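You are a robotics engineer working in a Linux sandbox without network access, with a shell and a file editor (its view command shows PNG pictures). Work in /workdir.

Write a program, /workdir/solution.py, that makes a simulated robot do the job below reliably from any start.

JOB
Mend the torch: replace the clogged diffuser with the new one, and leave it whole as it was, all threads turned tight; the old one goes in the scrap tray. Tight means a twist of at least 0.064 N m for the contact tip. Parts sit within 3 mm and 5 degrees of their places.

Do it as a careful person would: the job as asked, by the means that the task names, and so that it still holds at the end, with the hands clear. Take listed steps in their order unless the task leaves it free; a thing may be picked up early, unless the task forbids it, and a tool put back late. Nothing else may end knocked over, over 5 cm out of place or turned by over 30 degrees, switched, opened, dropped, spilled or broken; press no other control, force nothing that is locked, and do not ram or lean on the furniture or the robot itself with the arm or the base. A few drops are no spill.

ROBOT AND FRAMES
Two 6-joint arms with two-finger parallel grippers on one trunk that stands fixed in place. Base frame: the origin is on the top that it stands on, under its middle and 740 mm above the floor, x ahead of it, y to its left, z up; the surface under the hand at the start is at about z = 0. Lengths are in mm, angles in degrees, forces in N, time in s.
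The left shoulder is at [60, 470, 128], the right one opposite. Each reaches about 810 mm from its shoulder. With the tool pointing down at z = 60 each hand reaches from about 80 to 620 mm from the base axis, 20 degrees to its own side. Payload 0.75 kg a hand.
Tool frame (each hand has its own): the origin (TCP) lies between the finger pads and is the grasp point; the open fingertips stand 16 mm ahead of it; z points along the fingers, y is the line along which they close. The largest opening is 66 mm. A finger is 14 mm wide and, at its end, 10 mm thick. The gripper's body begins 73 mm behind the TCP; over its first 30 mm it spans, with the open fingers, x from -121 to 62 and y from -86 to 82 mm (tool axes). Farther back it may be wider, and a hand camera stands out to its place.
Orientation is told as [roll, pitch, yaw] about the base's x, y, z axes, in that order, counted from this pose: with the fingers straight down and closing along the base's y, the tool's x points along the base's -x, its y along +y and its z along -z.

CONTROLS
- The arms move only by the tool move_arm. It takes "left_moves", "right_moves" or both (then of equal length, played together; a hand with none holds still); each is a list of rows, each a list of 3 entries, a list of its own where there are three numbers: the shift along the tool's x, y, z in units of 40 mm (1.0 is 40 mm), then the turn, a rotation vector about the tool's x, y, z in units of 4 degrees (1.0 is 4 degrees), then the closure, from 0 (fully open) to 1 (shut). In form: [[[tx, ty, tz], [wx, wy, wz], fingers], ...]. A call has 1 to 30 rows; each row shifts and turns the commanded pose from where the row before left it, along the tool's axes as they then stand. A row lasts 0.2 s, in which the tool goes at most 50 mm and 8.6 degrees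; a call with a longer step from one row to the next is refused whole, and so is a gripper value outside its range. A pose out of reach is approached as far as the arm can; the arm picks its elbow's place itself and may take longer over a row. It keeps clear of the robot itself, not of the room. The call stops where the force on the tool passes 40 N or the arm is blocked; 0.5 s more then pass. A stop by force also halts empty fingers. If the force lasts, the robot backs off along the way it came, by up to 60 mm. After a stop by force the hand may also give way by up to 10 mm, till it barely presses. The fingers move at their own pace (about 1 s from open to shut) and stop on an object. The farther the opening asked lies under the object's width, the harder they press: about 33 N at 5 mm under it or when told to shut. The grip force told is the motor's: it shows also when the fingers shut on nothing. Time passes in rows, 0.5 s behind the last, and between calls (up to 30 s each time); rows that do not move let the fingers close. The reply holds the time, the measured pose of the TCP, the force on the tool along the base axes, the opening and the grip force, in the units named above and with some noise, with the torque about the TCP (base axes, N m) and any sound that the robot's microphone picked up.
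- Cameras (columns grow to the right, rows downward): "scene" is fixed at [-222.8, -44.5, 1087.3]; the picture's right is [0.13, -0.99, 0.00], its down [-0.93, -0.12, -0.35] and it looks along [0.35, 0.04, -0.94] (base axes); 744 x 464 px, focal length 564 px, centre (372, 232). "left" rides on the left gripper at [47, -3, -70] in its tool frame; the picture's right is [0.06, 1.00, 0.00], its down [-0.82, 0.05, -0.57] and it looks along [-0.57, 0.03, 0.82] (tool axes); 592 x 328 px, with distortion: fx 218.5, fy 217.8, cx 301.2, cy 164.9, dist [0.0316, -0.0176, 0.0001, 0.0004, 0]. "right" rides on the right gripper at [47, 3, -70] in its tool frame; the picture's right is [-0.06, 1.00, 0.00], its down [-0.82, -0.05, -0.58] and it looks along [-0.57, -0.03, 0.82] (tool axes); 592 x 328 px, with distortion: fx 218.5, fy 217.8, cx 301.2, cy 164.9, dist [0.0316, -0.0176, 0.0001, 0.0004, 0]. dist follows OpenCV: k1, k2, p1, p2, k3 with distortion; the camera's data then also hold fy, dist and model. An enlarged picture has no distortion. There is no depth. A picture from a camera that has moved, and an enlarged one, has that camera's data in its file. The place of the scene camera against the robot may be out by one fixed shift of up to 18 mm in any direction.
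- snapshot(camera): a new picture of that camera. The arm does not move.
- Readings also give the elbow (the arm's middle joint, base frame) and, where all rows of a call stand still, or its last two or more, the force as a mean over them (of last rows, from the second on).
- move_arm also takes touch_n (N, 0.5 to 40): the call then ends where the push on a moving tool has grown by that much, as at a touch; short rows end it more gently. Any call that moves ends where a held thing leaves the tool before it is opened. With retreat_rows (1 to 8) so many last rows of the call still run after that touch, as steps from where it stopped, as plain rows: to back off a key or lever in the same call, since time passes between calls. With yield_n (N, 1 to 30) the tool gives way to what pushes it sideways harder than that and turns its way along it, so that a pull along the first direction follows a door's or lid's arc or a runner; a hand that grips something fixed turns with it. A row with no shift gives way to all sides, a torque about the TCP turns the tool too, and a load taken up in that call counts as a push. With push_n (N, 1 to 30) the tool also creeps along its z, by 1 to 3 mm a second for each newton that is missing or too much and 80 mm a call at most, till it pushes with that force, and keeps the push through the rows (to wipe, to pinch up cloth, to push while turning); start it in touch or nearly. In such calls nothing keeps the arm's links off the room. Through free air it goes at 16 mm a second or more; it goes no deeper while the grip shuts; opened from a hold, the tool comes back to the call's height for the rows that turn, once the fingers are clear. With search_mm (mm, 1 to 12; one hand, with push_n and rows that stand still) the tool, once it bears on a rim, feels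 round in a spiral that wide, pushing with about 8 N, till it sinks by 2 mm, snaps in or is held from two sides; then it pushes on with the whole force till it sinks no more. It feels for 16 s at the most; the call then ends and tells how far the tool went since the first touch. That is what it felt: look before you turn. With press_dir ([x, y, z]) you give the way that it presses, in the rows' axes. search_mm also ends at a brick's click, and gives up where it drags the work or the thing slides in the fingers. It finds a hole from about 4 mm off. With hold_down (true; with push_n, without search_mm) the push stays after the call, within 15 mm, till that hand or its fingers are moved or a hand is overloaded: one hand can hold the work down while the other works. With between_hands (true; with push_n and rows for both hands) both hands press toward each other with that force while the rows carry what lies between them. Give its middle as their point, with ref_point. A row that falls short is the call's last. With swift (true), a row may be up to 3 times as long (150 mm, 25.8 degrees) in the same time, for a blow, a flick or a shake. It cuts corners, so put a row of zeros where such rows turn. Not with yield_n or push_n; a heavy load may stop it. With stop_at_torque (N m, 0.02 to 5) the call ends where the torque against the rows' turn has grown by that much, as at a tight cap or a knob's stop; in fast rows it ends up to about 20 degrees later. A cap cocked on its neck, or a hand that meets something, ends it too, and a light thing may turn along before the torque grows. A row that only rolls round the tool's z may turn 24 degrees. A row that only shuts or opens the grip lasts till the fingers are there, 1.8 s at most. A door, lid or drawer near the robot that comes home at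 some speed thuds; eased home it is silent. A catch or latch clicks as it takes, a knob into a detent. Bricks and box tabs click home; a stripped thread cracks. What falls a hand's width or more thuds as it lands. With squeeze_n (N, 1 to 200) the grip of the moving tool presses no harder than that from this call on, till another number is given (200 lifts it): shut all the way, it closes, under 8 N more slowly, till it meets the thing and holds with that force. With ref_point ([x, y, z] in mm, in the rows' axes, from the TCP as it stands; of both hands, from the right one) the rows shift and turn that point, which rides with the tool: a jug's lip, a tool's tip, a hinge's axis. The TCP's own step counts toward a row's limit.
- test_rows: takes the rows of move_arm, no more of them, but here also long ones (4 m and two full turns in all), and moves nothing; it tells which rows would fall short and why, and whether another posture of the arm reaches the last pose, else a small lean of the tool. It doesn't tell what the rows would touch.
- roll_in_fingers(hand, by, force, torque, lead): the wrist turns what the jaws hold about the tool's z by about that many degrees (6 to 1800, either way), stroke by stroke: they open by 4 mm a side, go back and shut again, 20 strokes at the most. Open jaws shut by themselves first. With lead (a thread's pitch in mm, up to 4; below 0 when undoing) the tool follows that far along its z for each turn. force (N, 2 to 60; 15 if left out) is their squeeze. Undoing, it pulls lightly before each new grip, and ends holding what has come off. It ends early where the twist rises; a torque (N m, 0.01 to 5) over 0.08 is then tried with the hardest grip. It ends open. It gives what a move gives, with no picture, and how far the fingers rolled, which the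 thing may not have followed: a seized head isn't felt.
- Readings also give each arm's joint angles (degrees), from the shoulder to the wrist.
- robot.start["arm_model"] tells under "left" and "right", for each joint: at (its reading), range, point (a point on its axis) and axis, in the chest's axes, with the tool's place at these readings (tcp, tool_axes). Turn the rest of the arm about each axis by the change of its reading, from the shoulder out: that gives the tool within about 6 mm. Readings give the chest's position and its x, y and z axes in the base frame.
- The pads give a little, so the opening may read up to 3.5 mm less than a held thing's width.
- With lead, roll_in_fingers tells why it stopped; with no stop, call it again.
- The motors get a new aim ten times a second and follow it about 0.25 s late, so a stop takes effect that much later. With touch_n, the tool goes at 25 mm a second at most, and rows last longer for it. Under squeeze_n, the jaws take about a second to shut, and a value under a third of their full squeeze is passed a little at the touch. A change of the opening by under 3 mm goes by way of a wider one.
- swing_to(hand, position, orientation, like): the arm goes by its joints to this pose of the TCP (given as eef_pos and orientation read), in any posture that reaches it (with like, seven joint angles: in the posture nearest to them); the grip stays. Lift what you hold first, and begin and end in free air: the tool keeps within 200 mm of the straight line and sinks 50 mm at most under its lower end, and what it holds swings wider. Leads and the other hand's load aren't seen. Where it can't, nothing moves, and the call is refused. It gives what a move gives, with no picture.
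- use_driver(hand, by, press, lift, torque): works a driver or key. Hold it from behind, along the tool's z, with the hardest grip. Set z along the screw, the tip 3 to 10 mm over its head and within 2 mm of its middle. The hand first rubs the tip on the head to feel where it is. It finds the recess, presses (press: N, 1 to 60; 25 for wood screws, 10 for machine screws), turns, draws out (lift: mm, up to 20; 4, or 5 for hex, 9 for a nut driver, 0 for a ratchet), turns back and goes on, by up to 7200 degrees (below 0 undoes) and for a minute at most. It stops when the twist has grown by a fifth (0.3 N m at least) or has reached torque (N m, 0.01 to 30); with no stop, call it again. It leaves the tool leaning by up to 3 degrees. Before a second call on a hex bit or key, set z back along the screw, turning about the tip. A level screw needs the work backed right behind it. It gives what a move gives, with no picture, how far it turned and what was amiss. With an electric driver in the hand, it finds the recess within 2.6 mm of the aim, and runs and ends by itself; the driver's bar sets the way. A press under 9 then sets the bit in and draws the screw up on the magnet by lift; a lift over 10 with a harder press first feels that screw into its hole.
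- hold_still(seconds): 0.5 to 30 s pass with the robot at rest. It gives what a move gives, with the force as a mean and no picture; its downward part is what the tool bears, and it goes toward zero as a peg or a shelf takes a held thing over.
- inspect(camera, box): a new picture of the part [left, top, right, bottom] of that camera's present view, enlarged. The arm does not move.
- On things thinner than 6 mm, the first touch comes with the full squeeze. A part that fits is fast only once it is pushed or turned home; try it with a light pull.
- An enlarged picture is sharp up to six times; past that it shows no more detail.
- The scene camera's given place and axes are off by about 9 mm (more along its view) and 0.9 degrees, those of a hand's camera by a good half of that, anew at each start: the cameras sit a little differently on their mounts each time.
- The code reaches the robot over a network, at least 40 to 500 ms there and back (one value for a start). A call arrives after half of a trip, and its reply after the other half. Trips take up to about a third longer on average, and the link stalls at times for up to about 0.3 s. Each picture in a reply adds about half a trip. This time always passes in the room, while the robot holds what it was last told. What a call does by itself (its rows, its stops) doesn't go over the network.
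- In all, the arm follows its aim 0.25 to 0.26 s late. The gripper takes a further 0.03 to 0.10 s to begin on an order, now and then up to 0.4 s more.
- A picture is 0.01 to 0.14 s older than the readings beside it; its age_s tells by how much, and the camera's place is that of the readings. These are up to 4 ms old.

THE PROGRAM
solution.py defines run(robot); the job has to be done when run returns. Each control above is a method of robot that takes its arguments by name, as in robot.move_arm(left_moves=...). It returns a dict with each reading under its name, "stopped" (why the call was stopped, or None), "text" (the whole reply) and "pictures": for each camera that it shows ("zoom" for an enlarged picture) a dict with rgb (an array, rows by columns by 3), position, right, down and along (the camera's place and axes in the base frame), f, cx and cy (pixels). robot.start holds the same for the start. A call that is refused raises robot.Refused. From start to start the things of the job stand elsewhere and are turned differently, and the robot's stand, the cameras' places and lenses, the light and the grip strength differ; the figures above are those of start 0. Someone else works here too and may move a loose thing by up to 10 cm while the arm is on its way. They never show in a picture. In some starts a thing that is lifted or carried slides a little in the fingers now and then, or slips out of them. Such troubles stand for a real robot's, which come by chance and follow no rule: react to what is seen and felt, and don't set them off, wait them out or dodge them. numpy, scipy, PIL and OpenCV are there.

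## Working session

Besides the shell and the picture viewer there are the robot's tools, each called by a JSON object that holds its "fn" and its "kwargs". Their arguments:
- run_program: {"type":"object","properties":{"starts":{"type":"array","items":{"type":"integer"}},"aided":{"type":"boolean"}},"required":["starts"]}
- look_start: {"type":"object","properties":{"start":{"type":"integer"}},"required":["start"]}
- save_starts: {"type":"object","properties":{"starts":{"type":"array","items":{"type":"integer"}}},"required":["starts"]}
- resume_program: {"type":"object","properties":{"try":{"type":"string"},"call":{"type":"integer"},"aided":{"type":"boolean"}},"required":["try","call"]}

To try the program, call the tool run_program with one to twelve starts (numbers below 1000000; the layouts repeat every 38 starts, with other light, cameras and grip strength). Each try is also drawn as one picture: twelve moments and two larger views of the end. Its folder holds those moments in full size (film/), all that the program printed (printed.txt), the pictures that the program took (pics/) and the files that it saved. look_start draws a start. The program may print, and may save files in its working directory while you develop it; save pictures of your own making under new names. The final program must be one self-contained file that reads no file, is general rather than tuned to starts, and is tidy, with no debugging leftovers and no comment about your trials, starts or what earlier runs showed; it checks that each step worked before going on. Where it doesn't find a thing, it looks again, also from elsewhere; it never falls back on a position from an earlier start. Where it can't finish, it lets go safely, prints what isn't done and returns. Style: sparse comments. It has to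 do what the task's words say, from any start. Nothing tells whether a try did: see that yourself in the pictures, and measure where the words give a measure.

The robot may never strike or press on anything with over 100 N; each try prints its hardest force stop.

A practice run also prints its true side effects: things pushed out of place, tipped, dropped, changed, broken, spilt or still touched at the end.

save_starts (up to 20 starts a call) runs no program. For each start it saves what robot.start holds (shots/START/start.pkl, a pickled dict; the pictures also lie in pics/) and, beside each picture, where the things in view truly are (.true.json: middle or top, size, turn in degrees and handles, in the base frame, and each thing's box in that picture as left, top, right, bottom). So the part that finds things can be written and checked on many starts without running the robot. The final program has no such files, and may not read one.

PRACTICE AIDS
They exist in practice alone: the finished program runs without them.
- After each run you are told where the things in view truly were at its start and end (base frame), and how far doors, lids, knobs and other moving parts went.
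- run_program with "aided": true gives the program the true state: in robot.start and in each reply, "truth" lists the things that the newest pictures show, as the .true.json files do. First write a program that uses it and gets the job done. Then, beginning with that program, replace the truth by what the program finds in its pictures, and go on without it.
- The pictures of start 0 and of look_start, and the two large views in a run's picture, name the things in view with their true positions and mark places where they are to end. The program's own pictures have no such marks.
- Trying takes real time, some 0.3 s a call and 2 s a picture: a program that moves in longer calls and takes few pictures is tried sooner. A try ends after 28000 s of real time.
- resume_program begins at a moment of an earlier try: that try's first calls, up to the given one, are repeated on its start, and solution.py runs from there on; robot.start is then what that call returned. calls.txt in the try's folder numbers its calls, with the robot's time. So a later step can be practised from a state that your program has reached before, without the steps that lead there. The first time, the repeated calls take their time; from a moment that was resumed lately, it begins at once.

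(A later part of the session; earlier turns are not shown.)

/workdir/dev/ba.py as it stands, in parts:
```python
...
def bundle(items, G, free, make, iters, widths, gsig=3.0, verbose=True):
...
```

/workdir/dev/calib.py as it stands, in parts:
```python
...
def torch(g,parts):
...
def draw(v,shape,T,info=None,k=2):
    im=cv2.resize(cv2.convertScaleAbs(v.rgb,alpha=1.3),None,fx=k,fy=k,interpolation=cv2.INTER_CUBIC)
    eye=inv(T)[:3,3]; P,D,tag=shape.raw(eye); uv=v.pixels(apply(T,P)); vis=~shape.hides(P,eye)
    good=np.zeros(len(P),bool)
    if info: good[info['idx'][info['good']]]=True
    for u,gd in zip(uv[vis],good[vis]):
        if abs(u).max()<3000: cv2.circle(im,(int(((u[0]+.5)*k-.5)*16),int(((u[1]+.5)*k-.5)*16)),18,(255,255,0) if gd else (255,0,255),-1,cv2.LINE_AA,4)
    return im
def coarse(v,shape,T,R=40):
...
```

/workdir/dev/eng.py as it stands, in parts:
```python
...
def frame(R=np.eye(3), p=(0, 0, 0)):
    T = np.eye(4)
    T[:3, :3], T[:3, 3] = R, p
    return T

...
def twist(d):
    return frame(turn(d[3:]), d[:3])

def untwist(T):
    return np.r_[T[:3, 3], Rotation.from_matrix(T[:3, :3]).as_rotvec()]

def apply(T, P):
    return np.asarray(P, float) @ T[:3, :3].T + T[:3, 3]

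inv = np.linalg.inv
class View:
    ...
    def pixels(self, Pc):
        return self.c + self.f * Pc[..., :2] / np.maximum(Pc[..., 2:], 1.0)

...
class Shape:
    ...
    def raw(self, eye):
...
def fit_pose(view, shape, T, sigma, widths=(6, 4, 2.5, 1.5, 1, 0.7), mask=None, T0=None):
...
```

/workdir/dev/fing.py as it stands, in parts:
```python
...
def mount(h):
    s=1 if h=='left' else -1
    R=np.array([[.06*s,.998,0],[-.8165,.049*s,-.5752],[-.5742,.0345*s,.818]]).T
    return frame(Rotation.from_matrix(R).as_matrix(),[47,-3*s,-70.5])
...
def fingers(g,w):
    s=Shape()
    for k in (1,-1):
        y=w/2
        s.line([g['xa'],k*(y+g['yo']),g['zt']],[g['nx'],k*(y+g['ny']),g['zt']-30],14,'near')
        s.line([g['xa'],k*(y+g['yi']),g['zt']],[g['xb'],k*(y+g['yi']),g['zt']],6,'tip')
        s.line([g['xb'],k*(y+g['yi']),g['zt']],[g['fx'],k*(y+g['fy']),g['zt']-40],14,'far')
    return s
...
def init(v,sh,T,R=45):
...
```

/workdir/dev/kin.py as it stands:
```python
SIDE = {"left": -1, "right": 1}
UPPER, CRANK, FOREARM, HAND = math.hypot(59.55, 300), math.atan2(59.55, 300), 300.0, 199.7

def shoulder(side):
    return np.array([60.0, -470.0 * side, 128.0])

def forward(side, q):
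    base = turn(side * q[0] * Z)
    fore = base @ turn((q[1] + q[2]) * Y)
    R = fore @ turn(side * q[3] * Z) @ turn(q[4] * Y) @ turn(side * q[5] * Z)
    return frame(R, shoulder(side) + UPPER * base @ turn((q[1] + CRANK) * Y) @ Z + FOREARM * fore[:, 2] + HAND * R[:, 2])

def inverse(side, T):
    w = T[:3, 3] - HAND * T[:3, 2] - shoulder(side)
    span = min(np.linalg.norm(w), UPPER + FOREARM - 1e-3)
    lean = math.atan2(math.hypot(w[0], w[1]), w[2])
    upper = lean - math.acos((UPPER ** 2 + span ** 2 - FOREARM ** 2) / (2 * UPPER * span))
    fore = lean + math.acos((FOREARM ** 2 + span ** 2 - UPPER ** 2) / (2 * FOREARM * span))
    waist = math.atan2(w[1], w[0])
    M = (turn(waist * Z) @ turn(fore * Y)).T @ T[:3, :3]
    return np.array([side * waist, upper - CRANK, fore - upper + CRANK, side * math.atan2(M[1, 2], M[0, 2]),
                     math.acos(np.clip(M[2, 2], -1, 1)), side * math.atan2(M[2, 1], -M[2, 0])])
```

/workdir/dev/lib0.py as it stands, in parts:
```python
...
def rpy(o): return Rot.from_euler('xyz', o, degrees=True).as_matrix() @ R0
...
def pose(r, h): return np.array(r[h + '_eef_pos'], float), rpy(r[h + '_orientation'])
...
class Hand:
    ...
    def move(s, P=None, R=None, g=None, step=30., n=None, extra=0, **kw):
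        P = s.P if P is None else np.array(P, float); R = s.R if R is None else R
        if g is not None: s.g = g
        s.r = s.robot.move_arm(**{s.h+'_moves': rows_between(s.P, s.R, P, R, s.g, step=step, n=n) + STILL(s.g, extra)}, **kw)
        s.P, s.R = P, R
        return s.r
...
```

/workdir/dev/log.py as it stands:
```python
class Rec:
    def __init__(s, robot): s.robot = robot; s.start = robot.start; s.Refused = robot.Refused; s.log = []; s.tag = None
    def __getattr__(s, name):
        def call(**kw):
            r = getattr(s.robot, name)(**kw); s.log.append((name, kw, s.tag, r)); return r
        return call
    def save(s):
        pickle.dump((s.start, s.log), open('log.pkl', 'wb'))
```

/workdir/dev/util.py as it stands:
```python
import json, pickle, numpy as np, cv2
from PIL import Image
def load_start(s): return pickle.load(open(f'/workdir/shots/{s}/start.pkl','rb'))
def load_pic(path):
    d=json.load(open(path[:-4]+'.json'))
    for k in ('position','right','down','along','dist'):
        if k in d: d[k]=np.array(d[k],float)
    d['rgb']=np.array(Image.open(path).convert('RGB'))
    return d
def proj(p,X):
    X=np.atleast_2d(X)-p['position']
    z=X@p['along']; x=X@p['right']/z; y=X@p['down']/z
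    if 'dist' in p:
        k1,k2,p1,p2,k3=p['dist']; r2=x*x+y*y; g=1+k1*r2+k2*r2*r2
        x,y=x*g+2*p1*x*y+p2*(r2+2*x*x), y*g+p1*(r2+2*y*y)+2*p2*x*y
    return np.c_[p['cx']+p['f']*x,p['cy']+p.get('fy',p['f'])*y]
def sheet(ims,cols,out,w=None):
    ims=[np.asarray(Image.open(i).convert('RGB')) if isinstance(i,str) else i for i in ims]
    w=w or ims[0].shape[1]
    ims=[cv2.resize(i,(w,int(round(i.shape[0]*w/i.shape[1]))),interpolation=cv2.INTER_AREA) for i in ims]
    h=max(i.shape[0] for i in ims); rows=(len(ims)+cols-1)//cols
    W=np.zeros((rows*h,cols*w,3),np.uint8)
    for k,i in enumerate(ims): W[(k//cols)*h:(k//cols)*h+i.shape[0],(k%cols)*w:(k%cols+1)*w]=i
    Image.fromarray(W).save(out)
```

```bash
cd /workdir; df -h . | tail -1; cat > dev/k.py <<'EOF'
import sys; sys.path.insert(0,'/workdir/dev')
from util import *; from eng import *; from lib0 import pose
exec(open('/workdir/dev/kin.py').read())
def load_log(run):
    import glob
    return pickle.load(open(glob.glob('/workdir/runs/'+run+'*/log.pkl')[0],'rb'))
def rd(r,h):
    p,R=pose(r,h); return frame(R,p)
def qj(r,h): return np.radians(np.delete(r[h+'_joint angles'],2))
def jac(s,q):
    T=forward(s,q); J=[]
    for k in range(6):
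        T2=forward(s,q+np.eye(6)[k]*1e-5); J.append(np.r_[(T2[:3,3]-T[:3,3])*1e-3,Rotation.from_matrix(T2[:3,:3]@T[:3,:3].T).as_rotvec()]/1e-5)
    return np.array(J).T
EOF
python3 - <<'EOF'
import sys; sys.path.insert(0,'dev')
from k import *
for st in (0,2,3,8):
    start,log=load_log(f'008_start{st}')
    for h in ('right','left'):
        s=SIDE[h]
        E=np.array([untwist(inv(forward(s,qj(r,h)))@rd(r,h)) for n,kw,tag,r in log if n=='move_arm'])*[1,1,1,57.3,57.3,57.3]
        D=np.degrees([inverse(s,rd(r,h))-qj(r,h) for n,kw,tag,r in log if n=='move_arm'])
        print(st,h,'fk',E.mean(0),E.std(0),'ik',D.mean(0),D.std(0))
        if st in (0,2):
          for j in range(6):
            L=[(tag[3],r) for n,kw,tag,r in log if tag and tag[0]=='step' and tag[1]==h and tag[2]==j]
            print('  j',j,'cmd-q',np.degrees([q[j]-qj(r,h)[j] for q,r in L]),'tau',np.array([(jac(s,qj(r,h)).T@np.r_[r[h+'_contact_force'],r[h+'_ft_torque']])[j] for q,r in L]))
EOF
```

```text
/dev/vda        252G  1.7G   80G   3% /
0 right fk [-0.13  0.03  0.02  0.   -0.05  0.05] [0.17 0.2  0.28 0.03 0.06 0.04] ik [ 0.01 -0.01  0.02 -0.   -0.06  0.06] [0.03 0.05 0.07 0.03 0.06 0.03]
  j 0 cmd-q [ 0.03 -0.37 -0.47 -0.27 -0.37 -0.07 -0.17  0.03 -0.07] tau [ 0.08  0.17  0.07 -0.12 -0.08  0.06  0.03  0.03 -0.23]
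  j 1 cmd-q [-0.27 -0.67 -1.07 -1.47 -2.07 -1.57 -1.17 -0.67 -0.47] tau [ 0.53  1.12  0.97  0.09  0.55 -0.77 -0.69  0.02 -1.04]
  j 2 cmd-q [ 0.6  0.2 -0.1 -0.2 -0.2  0.2  0.6  0.4  0.7] tau [-1.57  2.58  2.23  0.03  2.59  1.24 -0.06 -0.79 -0.88]
  j 3 cmd-q [0.9 0.5 0.4 0.6 0.4 0.7 0.9 1.  0.9] tau [ 0.06 -0.2   0.07  0.21 -0.03  0.04 -0.04 -0.13 -0.06]
  j 4 cmd-q [-0.43 -0.63 -0.83 -0.33 -0.83 -0.23 -0.33 -0.03 -0.03] tau [ 0.97  0.01  1.08 -0.75  1.12  0.28  0.4  -0.29  0.46]
  j 5 cmd-q [ 0.1  0.   0.1 -0.3 -0.1  0.3  0.1  0.1  0.4] tau [-0.03 -0.01 -0.01 -0.04  0.03  0.02  0.03  0.01 -0.02]
0 left fk [-0.    0.07 -0.12 -0.   -0.05 -0.06] [0.2  0.19 0.26 0.03 0.06 0.04] ik [-0.   -0.02  0.   -0.   -0.03  0.05] [0.03 0.05 0.08 0.03 0.06 0.04]
  j 0 cmd-q [-0.24 -0.24 -0.24 -0.24 -0.14  0.06 -0.04 -0.04 -0.04] tau [-0.08  0.37 -0.23 -0.11  0.15 -0.13 -0.12 -0.05 -0.11]
  j 1 cmd-q [-0.42 -0.92 -1.32 -1.72 -2.02 -1.32 -1.02 -0.52 -0.32] tau [ 0.32  1.03 -0.56 -0.98 -0.41  0.54 -1.37  0.33 -0.91]
  j 2 cmd-q [ 0.16 -0.34 -0.74 -0.84 -0.64 -0.14 -0.14 -0.64 -0.34] tau [-1.22  0.58  1.3   1.19  2.57  0.93  1.88 -1.39  2.21]
  j 3 cmd-q [1.  0.6 0.5 0.4 0.6 0.6 1.  1.  0.8] tau [-0.08 -0.1   0.02 -0.13  0.   -0.07 -0.19 -0.12 -0.2 ]
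  j 4 cmd-q [ 0.25 -0.35 -0.25 -0.45 -0.65 -0.05  0.25  0.25  0.15] tau [-0.04  1.94 -0.05  1.14  0.88  0.   -0.15 -0.09  1.56]
  j 5 cmd-q [ 0.1 -0.3 -0.3 -0.3 -0.1 -0.1  0.1  0.2  0.1] tau [-0.02 -0.01  0.03  0.01  0.01 -0.   -0.01  0.03  0.03]
2 right fk [-0.15  0.03 -0.05  0.01 -0.05  0.03] [0.15 0.19 0.23 0.02 0.05 0.05] ik [ 0.01 -0.01  0.01 -0.01 -0.05  0.04] [0.04 0.04 0.06 0.02 0.05 0.04]
  j 0 cmd-q [-0.27 -0.37 -0.37 -0.47 -0.27 -0.07 -0.07 -0.07 -0.07] tau [ 0.39  0.15  0.36  0.21 -0.21 -0.21 -0.14  0.21  0.3 ]
  j 1 cmd-q [-0.47 -0.87 -1.27 -1.67 -1.57 -1.17 -0.77 -0.37 -0.07] tau [ 0.8   1.35  0.85 -0.23 -0.48 -0.69 -0.52 -0.72 -0.41]
  j 2 cmd-q [ 0.1 -0.3 -0.6 -0.1 -0.6 -0.1 -0.   0.2 -0.1] tau [-0.73  0.7   1.8   0.34  2.16  0.73  0.14 -0.92 -1.8 ]
  j 3 cmd-q [1.2 0.8 0.4 0.6 0.6 0.9 1.  0.9 1.2] tau [-0.1  -0.06  0.01  0.14  0.18 -0.11 -0.07 -0.12  0.06]
  j 4 cmd-q [ 0.07 -0.33 -0.33 -0.23 -0.43  0.07  0.27  0.37  0.07] tau [-0.64  0.38  0.31  0.28 -0.06 -0.61 -0.35 -0.29  0.44]
  j 5 cmd-q [ 0.1 -0.1 -0.2 -0.4 -0.3  0.1  0.1  0.1  0. ] tau [-0.03 -0.02 -0.01 -0.02 -0.01 -0.02 -0.01  0.03 -0.01]
2 left fk [-0.14  0.04  0.14  0.02 -0.02 -0.01] [0.16 0.22 0.27 0.05 0.04 0.04] ik [-0.03 -0.01  0.05  0.02 -0.07 -0.01] [0.05 0.05 0.07 0.05 0.05 0.05]
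  j 0 cmd-q [-0.04 -0.34 -0.24 -0.24 -0.14 -0.14  0.16 -0.04 -0.14] tau [-0.08 -0.29 -0.08 -0.28  0.12 -0.11 -0.47 -0.01 -0.46]
  j 1 cmd-q [-0.42 -1.12 -1.52 -1.92 -2.12 -1.72 -1.32 -0.92 -0.62] tau [ 0.52 -0.33 -0.99  0.7  -0.18 -0.34  0.9   0.03  0.91]
  j 2 cmd-q [ 0.06 -0.34  0.36  0.16 -0.14 -0.24  0.16  0.36  0.56] tau [-0.05 -0.48  0.63  2.46  2.47 -2.44  1.55  1.31 -1.84]
  j 3 cmd-q [1.3 0.8 0.6 0.6 0.5 0.9 1.  0.7 1. ] tau [-0.15 -0.2   0.12  0.08  0.12 -0.01  0.01 -0.14  0.06]
  j 4 cmd-q [ 0.05 -0.45 -0.55 -0.55 -0.85 -0.25 -0.55  0.05 -0.45] tau [-0.95  1.26 -0.02  0.05  1.26 -0.29  1.82 -1.63  1.57]
  j 5 cmd-q [ 0.2 -0.2 -0.3 -0.3 -0.2  0.2  0.3  0.4  0.3] tau [-0.01  0.02  0.04  0.08  0.    0.06  0.01  0.01 -0.01]
3 right fk [-0.13  0.14 -0.02 -0.   -0.03  0.04] [0.19 0.3  0.21 0.03 0.05 0.04] ik [ 0.03  0.    0.    0.   -0.04  0.07] [0.07 0.04 0.06 0.04 0.05 0.05]
3 left fk [ 0.01 -0.04  0.02  0.   -0.05 -0.05] [0.17 0.27 0.23 0.03 0.05 0.04] ik [ 0.01 -0.04  0.05  0.   -0.06  0.06] [0.04 0.05 0.07 0.03 0.05 0.04]
8 right fk [-0.06  0.07  0.03  0.   -0.04  0.04] [0.19 0.23 0.26 0.03 0.06 0.03] ik [ 0.01 -0.02  0.03 -0.   -0.05  0.05] [0.04 0.04 0.05 0.03 0.06 0.04]
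8 left fk [-0.22 -0.06 -0.09  0.   -0.07 -0.04] [0.2  0.23 0.23 0.04 0.05 0.06] ik [ 0.01 -0.01 -0.    0.   -0.06  0.05] [0.04 0.05 0.09 0.05 0.05 0.05]
```

```bash
cd /workdir; python3 - <<'EOF'
import sys; sys.path.insert(0,'dev')
from k import *
start,log=load_log(f'008_start2'); h='left'; s=-1
L=[(tag,r) for n,kw,tag,r in log if tag and tag[0]=='step' and tag[1]==h]
q0=inverse(s,rd(L[0][1],h)); c0=L[0][0][3]
for tag,r in L[:36]:
    print(tag[2],np.degrees(tag[3]-c0)[:5],np.degrees(inverse(s,rd(r,h))-q0)[:5],r[h+'_contact_force'],r[h+'_ft_torque'])
EOF
```

```text
0 [0. 0. 0. 0. 0.] [0. 0. 0. 0. 0.] [0.6, -3.0, 2.6] [0.13, -0.07, 0.01]
0 [-0.4  0.   0.   0.   0. ] [-0.11 -0.02  0.13  0.   -0.21] [1.8, -8.1, 4.8] [0.2, -0.04, 0.03]
0 [-0.8  0.   0.   0.   0. ] [-0.6  -0.02  0.28 -0.   -0.26] [0.0, 0.9, -1.1] [-0.12, -0.08, 0.01]
0 [-1.2  0.   0.   0.   0. ] [-0.99 -0.    0.25 -0.   -0.24] [0.6, -0.3, 0.3] [-0.02, -0.07, 0.02]
0 [-3.  0.  0.  0.  0.] [-2.95  0.07  0.15  0.1  -0.21] [-0.8, 2.4, -1.3] [-0.06, -0.08, 0.03]
0 [-2.6  0.   0.   0.   0. ] [-2.56  0.07 -0.2   0.    0.33] [-1.7, 9.8, -5.3] [-0.17, 0.01, -0.01]
0 [-2.2  0.   0.   0.   0. ] [-2.4   0.11 -0.51 -0.    0.4 ] [0.3, 3.0, -1.4] [0.12, -0.04, 0.04]
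0 [-1.8  0.   0.   0.   0. ] [-1.85  0.15 -0.6  -0.    0.35] [0.8, -4.5, 2.9] [0.19, -0.05, 0.03]
0 [-1.5  0.   0.   0.   0. ] [-1.45  0.17 -0.58 -0.1   0.31] [0.8, 1.1, -0.4] [-0.07, 0.08, -0.02]
1 [-1.5  1.5  0.   0.   0. ] [-1.42  0.91  0.11 -0.1  -0.21] [-1.5, 6.6, -2.8] [-0.13, -0.06, -0.04]
1 [-1.5  1.1  0.   0.   0. ] [-1.41  1.17 -0.11 -0.1   0.15] [0.9, -1.1, 1.3] [0.18, -0.03, 0.05]
1 [-1.5  0.7  0.   0.   0. ] [-1.42  1.11 -0.16 -0.1   0.05] [1.4, -9.7, 4.4] [0.14, -0.02, 0.01]
1 [-1.5  0.3  0.   0.   0. ] [-1.43  1.16 -0.15 -0.1   0.18] [1.2, -2.4, -1.2] [-0.14, -0.1, 0.01]
1 [-1.5 -1.5  0.   0.   0. ] [-1.5  -0.28 -0.28 -0.    0.16] [2.6, -12.0, 3.6] [0.12, 0.04, -0.02]
1 [-1.5 -1.1  0.   0.   0. ] [-1.47 -0.36  0.19 -0.   -0.33] [1.0, -6.0, 2.0] [-0.08, 0.05, -0.03]
1 [-1.5 -0.7  0.   0.   0. ] [-1.46 -0.36  0.43 -0.1  -0.27] [-0.6, 1.9, -2.7] [-0.18, -0.09, 0.01]
1 [-1.5 -0.3  0.   0.   0. ] [-1.42 -0.32  0.17 -0.1  -0.15] [0.8, -0.2, 0.3] [0.14, -0.03, 0.01]
1 [-1.5  0.   0.   0.   0. ] [-1.42 -0.34  0.3  -0.1  -0.26] [-2.5, 9.7, -4.6] [-0.16, -0.08, -0.01]
2 [-1.5  0.   1.5  0.   0. ] [-1.42 -0.25  1.54 -0.1  -0.19] [-0.2, 0.7, 0.1] [-0.1, -0.03, 0.02]
2 [-1.5  0.   1.1  0.   0. ] [-1.42 -0.33  1.7  -0.1  -0.27] [-0.1, -2.0, 1.5] [0.18, -0.04, 0.02]
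2 [-1.5  0.   0.7  0.   0. ] [-1.43 -0.1   0.48 -0.1   0.42] [-1.0, 1.8, -1.0] [0.14, -0.06, 0.01]
2 [-1.5  0.   0.3  0.   0. ] [-1.42 -0.17  0.43 -0.1   0.23] [-1.9, 9.5, -5.3] [-0.1, -0.13, 0.0]
2 [-1.5  0.  -1.5  0.   0. ] [-1.42 -0.1  -1.12 -0.11  0.22] [-1.1, 9.2, -5.4] [-0.04, 0.02, -0.02]
2 [-1.5  0.  -1.1  0.   0. ] [-1.43 -0.04 -0.74 -0.11 -0.42] [1.3, -9.7, 5.3] [0.12, 0.06, -0.01]
2 [-1.5  0.  -0.7  0.   0. ] [-1.42 -0.04 -0.68 -0.11  0.02] [-1.1, 6.5, -3.5] [-0.15, -0.06, 0.02]
2 [-1.5  0.  -0.3  0.   0. ] [-1.42 -0.06 -0.54 -0.11  0.1 ] [-0.9, 6.2, -2.8] [-0.15, -0.09, 0.01]
2 [-1.5  0.   0.   0.   0. ] [-1.43 -0.14 -0.21 -0.11  0.04] [0.8, -6.0, 4.7] [0.16, 0.0, 0.0]
3 [-1.5  0.   0.   1.5  0. ] [-1.41 -0.02 -0.04  0.84  0.16] [-1.2, 8.5, -4.7] [-0.1, -0.1, 0.05]
3 [-1.5  0.   0.   1.1  0. ] [-1.43 -0.09  0.04  0.94  0.05] [-0.5, 5.9, -2.2] [-0.05, -0.1, 0.05]
3 [-1.5  0.   0.   0.7  0. ] [-1.41 -0.08  0.03  0.73  0.16] [-1.3, 6.4, -3.6] [-0.2, 0.05, -0.03]
3 [-1.5  0.   0.   0.3  0. ] [-1.41 -0.02 -0.1   0.32  0.22] [0.0, -1.4, 1.1] [0.16, 0.06, -0.03]
3 [-1.5  0.   0.  -1.5  0. ] [-1.38 -0.02 -0.09 -1.36  0.12] [-1.0, 5.5, -3.7] [-0.18, 0.06, -0.06]
3 [-1.5  0.   0.  -1.1  0. ] [-1.4  -0.07  0.07 -1.36 -0.09] [1.0, -7.6, 4.6] [0.18, -0.03, -0.01]
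3 [-1.5  0.   0.  -0.7  0. ] [-1.39  0.01  0.02 -1.15  0.08] [-1.4, 5.3, -2.7] [-0.13, -0.09, 0.06]
3 [-1.5  0.   0.  -0.3  0. ] [-1.39 -0.02  0.01 -0.42  0.1 ] [0.3, -0.5, 0.4] [0.15, -0.06, 0.05]
3 [-1.5  0.   0.   0.   0. ] [-1.39 -0.02  0.01 -0.42  0.1 ] [-1.2, 5.1, -2.6] [-0.08, -0.02, -0.01]
```

```bash
cd /workdir; cat dev/lib0.py dev/eng.py dev/kin.py dev/log.py - > solution.py <<'EOF'
def run(robot):
    h='left'; s=-1; c=[145,-10]
    A = Hand(robot, h)
    yaw = math.degrees(math.atan2(c[1]+470*s, c[0]-60)); RR = rpy([0,0,yaw])
    A.move([c[0], c[1], 250], RR, extra=3)
    q = inverse(s, frame(A.R, A.P)); c0=q.copy()
    rq = lambda r: inverse(s, frame(*pose(r,h)[::-1]))
    q0 = rq(A.r)
    def pr(tag, r): print(tag, np.degrees(q-c0)[[0,1,2,4]], np.degrees(rq(r)-q0)[[0,1,2,4]], r[h+'_eef_pos'], r[h+'_contact_force'])
    for i in range(3): pr('zero', A.move())
    for i in range(2): pr('hold', robot.hold_still(seconds=3))
    def st(j, d, **k):
        q[j] += math.radians(d); F = forward(s, q); pr('j%d %g' % (j,d), A.move(F[:3,3], F[:3,:3], **k))
    for d in (.01,.01,-.01,-.01): st(2, d)
    for d in (.15,)*6+(-.15,)*8: st(2, d)
    for d in (.3,)*3+(-.3,)*3: st(2, d, extra=5)
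    for d in (.5,.5,-.5,-.5): st(0, d, extra=5)
    for d in (.5,.5,-.5,-.5): st(0, d, n=5)
EOF
```

```text
(no output)
```

{"fn": "run_program", "kwargs": {"starts": [2]}}

```text
start 2: the program ran to its end; ended at 66 s after 38 calls; force stops 0; side effects: none; picture: runs/009_start2/film.png
truly, at the start (base frame, mm): new diffuser middle [94.0, -147.0, 11.0], turned 114.0 degrees; steel gas nozzle middle [145.0, -10.0, 163.0], turned -90.0 degrees; scrap tray top [165.0, -270.0, 4.0], turned -90.0 degrees; scrap tray middle [165.0, -270.0, 15.0], turned -90.0 degrees
truly, at the end (base frame, mm): new diffuser middle [94.0, -147.0, 11.0], turned 114.0 degrees; steel gas nozzle middle [145.0, -10.0, 163.0], turned -90.0 degrees; scrap tray top [165.0, -270.0, 4.0], turned -90.0 degrees; leaflet middle [319.0, 38.0, 133.0], turned -94.0 degrees; tip block middle [165.0, -140.0, 8.0], turned -90.0 degrees; scrap tray middle [165.0, -270.0, 15.0], turned -90.0 degrees
15 [0.  0.  0.3 0. ] [ 0.06  0.3  -0.49  0.09] [145.8, -10.8, 243.3] [0.3, -5.8, 4.0]
j2 0.15 [0.   0.   0.45 0.  ] [ 0.06  0.26 -0.37  0.01] [145.8, -10.8, 243.0] [1.7, -4.4, 3.1]
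j2 0.15 [0.  0.  0.6 0. ] [ 0.07  0.29  0.23 -0.02] [145.6, -9.8, 239.8] [-1.0, 5.8, -4.1]
j2 0.15 [0.   0.   0.75 0.  ] [0.07 0.3  0.19 0.01] [145.6, -9.8, 239.9] [-0.3, 3.5, -1.8]
j2 0.15 [0.  0.  0.9 0. ] [ 0.09  0.33  0.43 -0.16] [145.8, -9.9, 238.5] [0.4, -0.9, 1.2]
j2 -0.15 [0.   0.   0.75 0.  ] [ 0.06  0.28  0.56 -0.04] [145.9, -9.1, 238.3] [-0.9, 9.1, -4.4]
j2 -0.15 [0.  0.  0.6 0. ] [0.06 0.29 0.43 0.07] [145.9, -9.0, 238.8] [-0.4, 9.0, -5.7]
j2 -0.15 [0.   0.   0.45 0.  ] [0.09 0.34 0.31 0.05] [146.0, -9.4, 239.0] [-1.3, 6.0, -3.1]
j2 -0.15 [0.  0.  0.3 0. ] [0.09 0.38 0.22 0.1 ] [146.0, -9.5, 239.1] [-1.2, 8.6, -4.2]
j2 -0.15 [0.   0.   0.15 0.  ] [ 0.09  0.42 -0.38  0.26] [146.2, -10.2, 241.7] [-1.5, 9.7, -4.9]
j2 -0.15 [0. 0. 0. 0.] [ 0.08  0.39 -0.32  0.23] [146.2, -10.1, 241.7] [-2.0, 8.3, -6.3]
j2 -0.15 [ 0.    0.   -0.15  0.  ] [ 0.11  0.58 -1.02  0.34] [146.2, -11.5, 243.5] [0.8, -3.6, 3.6]
j2 -0.15 [ 0.   0.  -0.3  0. ] [ 0.11  0.58 -1.02  0.34] [146.2, -11.5, 243.5] [-0.3, -0.7, 1.9]
j2 0.3 [0. 0. 0. 0.] [ 0.09  0.45 -0.35 -0.3 ] [146.5, -12.1, 241.3] [0.6, -7.6, 5.1]
j2 0.3 [0.  0.  0.3 0. ] [ 0.1   0.53 -0.34  0.21] [146.1, -10.5, 240.6] [-1.7, 7.8, -4.7]
j2 0.3 [0.  0.  0.6 0. ] [ 0.08  0.39  0.37 -0.26] [146.3, -10.4, 238.3] [0.4, -8.3, 4.2]
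j2 -0.3 [0.  0.  0.3 0. ] [ 0.12  0.46  0.03 -0.  ] [145.9, -10.4, 239.3] [-1.6, 9.7, -5.6]
j2 -0.3 [0. 0. 0. 0.] [0.08 0.38 0.03 0.08] [146.2, -9.9, 240.0] [-0.7, 0.3, -0.3]
j2 -0.3 [ 0.   0.  -0.3  0. ] [ 0.08  0.46 -0.44 -0.13] [146.5, -11.7, 241.6] [-2.2, 8.5, -4.7]
j0 0.5 [ 0.5  0.  -0.3  0. ] [ 0.37  0.49 -0.57  0.08] [144.0, -11.7, 242.1] [-0.5, 8.4, -5.5]
j0 0.5 [ 1.   0.  -0.3  0. ] [ 0.94  0.39 -0.48 -0.02] [139.2, -12.5, 242.4] [-0.6, 2.5, -1.3]
j0 -0.5 [ 0.5  0.  -0.3  0. ] [ 0.72  0.5  -0.66  0.05] [141.1, -12.5, 242.4] [-1.1, 7.0, -4.6]
j0 -0.5 [ 0.   0.  -0.3  0. ] [ 0.25  0.63 -0.95  0.21] [145.1, -12.1, 242.7] [-1.0, 1.8, -0.7]
j0 0.5 [ 0.5  0.  -0.3  0. ] [ 0.36  0.48 -0.72  0.04] [144.2, -12.1, 242.9] [-0.2, 3.3, -1.8]
j0 0.5 [ 1.   0.  -0.3  0. ] [ 0.96  0.41 -0.64  0.03] [139.1, -12.7, 243.1] [0.3, 3.1, -2.5]
j0 -0.5 [ 0.5  0.  -0.3  0. ] [ 0.85  0.49 -0.76  0.07] [140.0, -12.8, 243.0] [0.3, 0.1, -0.2]
j0 -0.5 [ 0.   0.  -0.3  0. ] [ 0.27  0.53 -0.84  0.12] [144.6, -12.1, 243.1] [-0.1, -4.0, 2.6]
```

```bash
cd /workdir; head -22 runs/009*/printed.txt
```

```text
zero [0. 0. 0. 0.] [ 0.    0.04 -0.1   0.05] [146.1, -9.6, 243.5] [-1.4, 10.7, -5.1]
zero [0. 0. 0. 0.] [ 0.    0.08 -0.16  0.08] [146.1, -9.7, 243.5] [-2.0, 9.8, -5.4]
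zero [0. 0. 0. 0.] [ 0.02  0.12 -0.24  0.12] [146.0, -9.8, 243.6] [-1.5, 10.0, -4.1]
hold [0. 0. 0. 0.] [ 0.02  0.07 -0.15 -0.01] [146.0, -10.0, 243.6] [-1.2, 7.3, -3.9]
hold [0. 0. 0. 0.] [ 0.01  0.15 -0.32  0.07] [146.1, -10.2, 243.7] [0.2, 6.8, -2.7]
j2 0.01 [0.   0.   0.01 0.  ] [ 0.02  0.25 -0.59  0.34] [146.0, -10.0, 244.2] [-2.1, 12.6, -6.6]
j2 0.01 [0.   0.   0.02 0.  ] [ 0.07  0.26 -0.61  0.35] [145.6, -10.1, 244.2] [-2.0, 12.0, -6.2]
j2 -0.01 [0.   0.   0.01 0.  ] [ 0.07  0.31 -0.71  0.4 ] [145.6, -10.2, 244.3] [-2.6, 11.2, -5.3]
j2 -0.01 [0. 0. 0. 0.] [ 0.07  0.33 -0.73  0.4 ] [145.6, -10.3, 244.2] [-1.1, 0.0, 0.7]
j2 0.15 [0.   0.   0.15 0.  ] [ 0.07  0.32 -0.69  0.37] [145.6, -10.3, 244.1] [-0.1, -0.8, 1.1]
j2 0.15 [0.  0.  0.3 0. ] [ 0.06  0.3  -0.49  0.09] [145.8, -10.8, 243.3] [0.3, -5.8, 4.0]
j2 0.15 [0.   0.   0.45 0.  ] [ 0.06  0.26 -0.37  0.01] [145.8, -10.8, 243.0] [1.7, -4.4, 3.1]
j2 0.15 [0.  0.  0.6 0. ] [ 0.07  0.29  0.23 -0.02] [145.6, -9.8, 239.8] [-1.0, 5.8, -4.1]
j2 0.15 [0.   0.   0.75 0.  ] [0.07 0.3  0.19 0.01] [145.6, -9.8, 239.9] [-0.3, 3.5, -1.8]
j2 0.15 [0.  0.  0.9 0. ] [ 0.09  0.33  0.43 -0.16] [145.8, -9.9, 238.5] [0.4, -0.9, 1.2]
j2 -0.15 [0.   0.   0.75 0.  ] [ 0.06  0.28  0.56 -0.04] [145.9, -9.1, 238.3] [-0.9, 9.1, -4.4]
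j2 -0.15 [0.  0.  0.6 0. ] [0.06 0.29 0.43 0.07] [145.9, -9.0, 238.8] [-0.4, 9.0, -5.7]
j2 -0.15 [0.   0.   0.45 0.  ] [0.09 0.34 0.31 0.05] [146.0, -9.4, 239.0] [-1.3, 6.0, -3.1]
j2 -0.15 [0.  0.  0.3 0. ] [0.09 0.38 0.22 0.1 ] [146.0, -9.5, 239.1] [-1.2, 8.6, -4.2]
j2 -0.15 [0.   0.   0.15 0.  ] [ 0.09  0.42 -0.38  0.26] [146.2, -10.2, 241.7] [-1.5, 9.7, -4.9]
j2 -0.15 [0. 0. 0. 0.] [ 0.08  0.39 -0.32  0.23] [146.2, -10.1, 241.7] [-2.0, 8.3, -6.3]
j2 -0.15 [ 0.    0.   -0.15  0.  ] [ 0.11  0.58 -1.02  0.34] [146.2, -11.5, 243.5] [0.8, -3.6, 3.6]
```

```bash
cd /workdir
cat > dev/fing2.py <<'EOF'
from k import *; from fing import *
F.update(xa=7,xb=-1,yi=0,yo=2,nx=13,ny=15,fx=-15,fy=4)
items=[]
for st in (0,2,3,8):
    start,log=load_log(f'008_start{st}')
    for h in ('right','left'):
        L=[r for n,kw,tag,r in log if tag==('fing',h)][::-1]
        T0=inv(mount(h)); v=View(L[0]['pictures'][h]); T,b=init(v,fingers(F,66),T0)
        # measure tip-edge pixel positions at each opening
        out=[]
        for r in L:
            v=View(r['pictures'][h]); w=r[h+'_grip_width']
            T1,info=fit_pose(v,fingers(F,w),T,np.r_[3,3,3,.006,.006,.006],widths=(6,4,3,2,1))
            out.append((w,inv(T1)[:3,3].round(1).tolist(),round(info['good'].mean(),2)))
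            items.append((st,h,v,w,T1))
        print(st,h,out)
pickle.dump(items,open('dev/fing_items.pkl','wb'))
sheet([draw(v,fingers(F,w),T,None,2)[130:530,300:900] for st,h,v,w,T in items[:6]],3,'pics/t.png',600)
EOF
python3 dev/fing2.py
```

```text
Traceback (most recent call last):
  File "/workdir/dev/fing2.py", line 12, in <module>
    v=View(r['pictures'][h]); w=r[h+'_grip_width']
                                ~^^^^^^^^^^^^^^^^^
KeyError: 'right_grip_width'
```

View /workdir/pics/t.png

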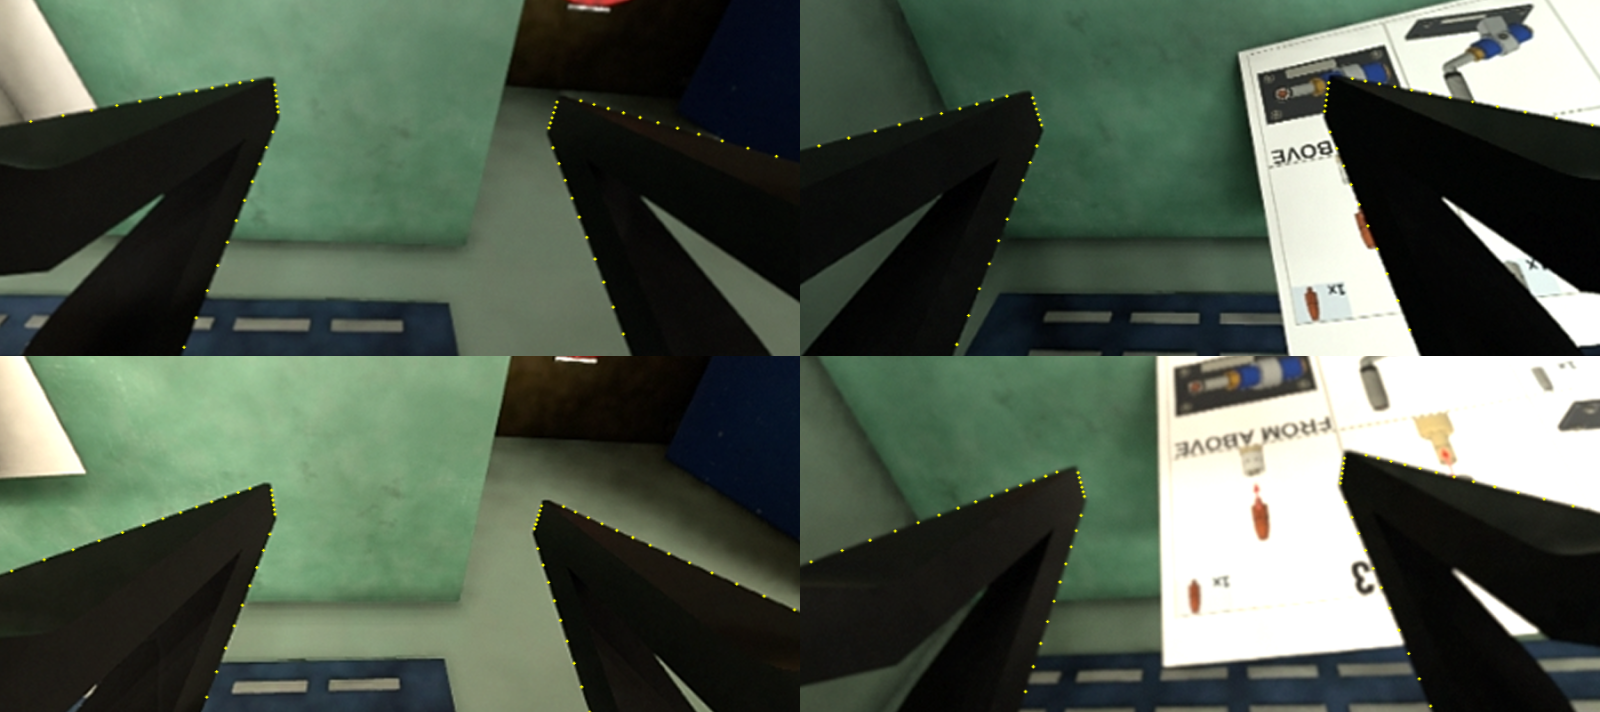

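```bash
cd /workdir; cat > dev/fing2.py <<'EOF'
from k import *; from fing import *
from scipy.optimize import least_squares
F.update(xa=7,xb=-1,yi=0,yo=2,nx=13,ny=15,fx=-15,fy=4)
groups=[]
for st in (0,2,3,8):
    start,log=load_log(f'008_start{st}')
    for h in ('right','left'):
        L=[(View(r['pictures'][h]),log[i-1][3][h+'_grip_width']) for i,(n,kw,tag,r) in enumerate(log) if tag==('fing',h)][::-1]
        T0=inv(mount(h)); T,b=init(L[0][0],fingers(F,66),T0)
        groups.append(dict(L=L,T=T,T0=T0,h=h,st=st))
for s in range(38):
    d=load_start(s)
    for h in ('left','right'):
        v=View(d['pictures'][h]); T0=inv(mount(h)); T,b=init(v,fingers(F,66),T0)
        groups.append(dict(L=[(v,66)],T=T,T0=T0,h=h,st=s))
sig=np.r_[3,3,3,.005,.005,.005]
free=['xa','xb','yi','yo','nx','ny','fx','fy','zt']
for widths in [(6,4,3)]*3+[(3,2,1.5)]*3+[(1.5,1,.7)]*6:
    S=np.eye(len(free))*1e-3; b=np.zeros(len(free)); st=[]; tot=n=0
    for g in groups:
        Hpp=np.diag(1/sig**2); bp=-untwist(inv(g['T0'])@g['T'])/sig**2; Hpg=np.zeros((6,len(free)))
        for v,w in g['L']:
            T1,info=fit_pose(v,fingers(F,w),g['T'],sig,widths=widths)
            def res(G_,T_): return ((v.pixels(apply(T_,fingers(G_,w).raw(np.zeros(3))[0][info['idx']]))-info['uv'])*info['n']).sum(1)
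            T=g['T']; r=res(F,T); wt=info['wt']*4
            Jp=np.column_stack([(res(F,T@twist(np.eye(6)[k]*1e-4))-r)/1e-4 for k in range(6)]); Jg=np.column_stack([(res({**F,k:F[k]+1e-3},T)-r)/1e-3 for k in free])
            Hpp+=Jp.T@(Jp*wt[:,None]); Hpg+=Jp.T@(Jg*wt[:,None]); bp-=Jp.T@(wt*r); S+=Jg.T@(Jg*wt[:,None]); b-=Jg.T@(wt*r); tot+=(wt*r*r).sum(); n+=wt.sum()
        S-=Hpg.T@np.linalg.solve(Hpp,Hpg); b-=Hpg.T@np.linalg.solve(Hpp,bp); st.append((Hpp,Hpg,bp))
    d=np.linalg.solve(S,b)
    for k,x in zip(free,d): F[k]+=x
    for g,(Hpp,Hpg,bp) in zip(groups,st): g['T']=g['T']@twist(np.linalg.solve(Hpp,bp-Hpg@d))
    print('rms %.3f'%(tot/n)**.5,' '.join('%s=%.2f(%.2f)'%(k,F[k],s) for k,s in zip(free,np.sqrt(np.diag(inv(S))))))
for g in groups[:8]:
    g2=[x for x in groups[8:] if x['st']==g['st'] and x['h']==g['h']][0]
    print(g['st'],g['h'],[w for v,w in g['L']],untwist(mount(g['h'])@g['T'])*[1,1,1,57.3,57.3,57.3],untwist(mount(g['h'])@g2['T'])*[1,1,1,57.3,57.3,57.3])
E=np.array([untwist(inv(m['T0'])@m['T']) for m in groups])*[1,1,1,57.3,57.3,57.3]; print(E.mean(0),E.std(0))
pickle.dump((F,{(g['st'],g['h']):inv(g['T']) for g in groups[:8]}),open('dev/fing.pkl','wb'))
EOF
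python3 dev/fing2.py | tail -11
```

```text
rms 0.126 xa=8.58(0.33) xb=-1.19(0.33) yi=-0.04(0.02) yo=1.61(0.14) nx=14.67(0.33) ny=14.73(0.13) fx=-15.84(0.33) fy=4.05(0.03) zt=15.14(0.33)
rms 0.126 xa=8.58(0.33) xb=-1.19(0.33) yi=-0.04(0.02) yo=1.61(0.14) nx=14.67(0.33) ny=14.73(0.13) fx=-15.84(0.33) fy=4.05(0.03) zt=15.14(0.33)
0 right [66.0, 39.7, 13.1] [ 6.44 -4.21 -3.76  0.12  0.19  0.37] [ 6.5  -4.16 -3.88  0.18  0.26  0.42]
0 left [65.8, 39.3, 13.4] [ 4.35  2.82 -0.82  0.13 -0.16  0.47] [ 4.28  2.86 -0.47  0.16 -0.17  0.42]
2 right [65.9, 39.3, 13.6] [ 2.96  2.16 -0.99 -0.18  0.35  0.47] [ 2.97  2.11 -0.84 -0.33  0.33  0.41]
2 left [65.6, 39.6, 13.9] [  4.74  -3.33 -10.2    0.29  -0.2    0.12] [  4.81  -3.26 -10.21   0.36  -0.12   0.19]
3 right [66.1, 39.5, 13.7] [-9.96 -5.62  5.35 -0.01 -0.3  -0.29] [-9.91 -5.55  5.39  0.22 -0.16 -0.1 ]
3 left [65.5, 39.5, 13.6] [-5.43  1.55  4.17  0.27 -0.34 -0.14] [-5.5   1.61  4.45  0.3  -0.29 -0.13]
8 right [66.2, 39.3, 13.2] [-4.36 -0.84 12.22  0.34 -0.32  0.13] [-0.44 -3.78  1.01  0.38 -0.1  -1.18]
8 left [66.0, 39.1, 12.9] [ 6.13 -2.42 -0.95 -0.02  0.02  0.01] [ 6.07 -2.44 -0.75  0.02  0.06 -0.07]
[ 0.    0.18  0.   -0.03  0.    0.03] [4.4  2.98 4.99 0.23 0.23 0.31]
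```

```bash
cd /workdir
cat > dev/cal2.py <<'EOF'
from k import *; from calib import *; from ba import bundle
items=[]
sig=np.r_[15,15,15,.07,.07,.07]
def add(v,parts,name,**k):
    s=torch(G,parts); T0=inv(v.T)@WA; T=coarse(v,s,T0,int(min(100,v.f*.2)))
    T,info=fit_pose(v,s,T,sig,widths=(10,8,6,4,2.5,1.5,1))
    items.append(dict(v=v,T=T,T0=T,sigma=sig,arg=parts,name=name,info=info,**k))
for st in (0,2,3,8):
    start,log=load_log(f'008_start{st}')
    for h in ('right','left'):
        L=[(View(list(r['pictures'].values())[0]),log[i-1][3]) for i,(n,kw,tag,r) in enumerate(log) if tag==('torch',h)]
        for k,(v,r) in enumerate(L[:5]): add(v,'nozzle',(st,h,k))
for r,f,parts in [('007','049_zoom','diffuser tip'),('007','048_left','diffuser tip'),('007','054_left','diffuser tip'),('007','059_zoom','diffuser tip'),('007','044_zoom','diffuser tip'),('007','043_left','diffuser tip'),('006','007_right','nozzle')]:
    add(View(load_pic(f'runs/{r}_start0/pics/{f}.png')),parts,f)
print(np.round([m['info']['good'].mean() for m in items],2))
use=[m for m in items if m['info']['good'].mean()>.6]
free=[k for k in G if k not in ('postr','post1','d1','hex1','bd1','nzk','nzr','pz')]
for w in ((4,3),(3,2),(2,1.5),(1.5,1),(1,.7)): bundle(use,G,free,torch,4,w,verbose=w[0]<2)
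print(np.round([m['info']['good'].mean() for m in use],2))
pickle.dump((G,items),open('dev/cal2.pkl','wb'))
sheet([draw(m['v'],torch(G,m['arg']),m['T'],m['info'],2)[:,250:950] for m in (items[2],items[18],items[-7])],3,'pics/t.png',620)
EOF
time python3 dev/cal2.py
```

```text
[0.96 0.89 0.85 0.78 0.86 0.87 0.8  0.79 0.78 0.78 0.95 0.81 0.86 0.8  0.84 0.88 0.47 0.55 0.45 0.4  0.8  0.66 0.86 0.57 0.63 0.92 0.7  0.77 0.67 0.67 0.95 0.83 0.87 0.77 0.81 0.88 0.84 0.78 0.81
 0.82 0.75 0.79 0.87 0.74 0.51 0.91 0.84]Traceback (most recent call last):
  File "/workdir/dev/cal2.py", line 18, in <module>
    for w in ((4,3),(3,2),(2,1.5),(1.5,1),(1,.7)): bundle(use,G,free,torch,4,w,verbose=w[0]<2)
                                                   ~~~~~~^^^^^^^^^^^^^^^^^^^^^^^^^^^^^^^^^^^^^
  File "/workdir/dev/ba.py", line 17, in bundle
    Jg=np.column_stack([(res({**G,k:G[k]+1e-3},T)-r)/1e-3 for k in free])
                         ~~~^^^^^^^^^^^^^^^^^^^^^
  File "/workdir/dev/ba.py", line 12, in res
    P=make(G_,m['arg']).raw(eye)[0][idx]
      ~~~~~~~~~~~~~~~~~~~~~~~~~~~~~^^^^^
IndexError: index 446 is out of bounds for axis 0 with size 446

real	0m25.343s
user	0m16.913s
sys	0m5.977s
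```

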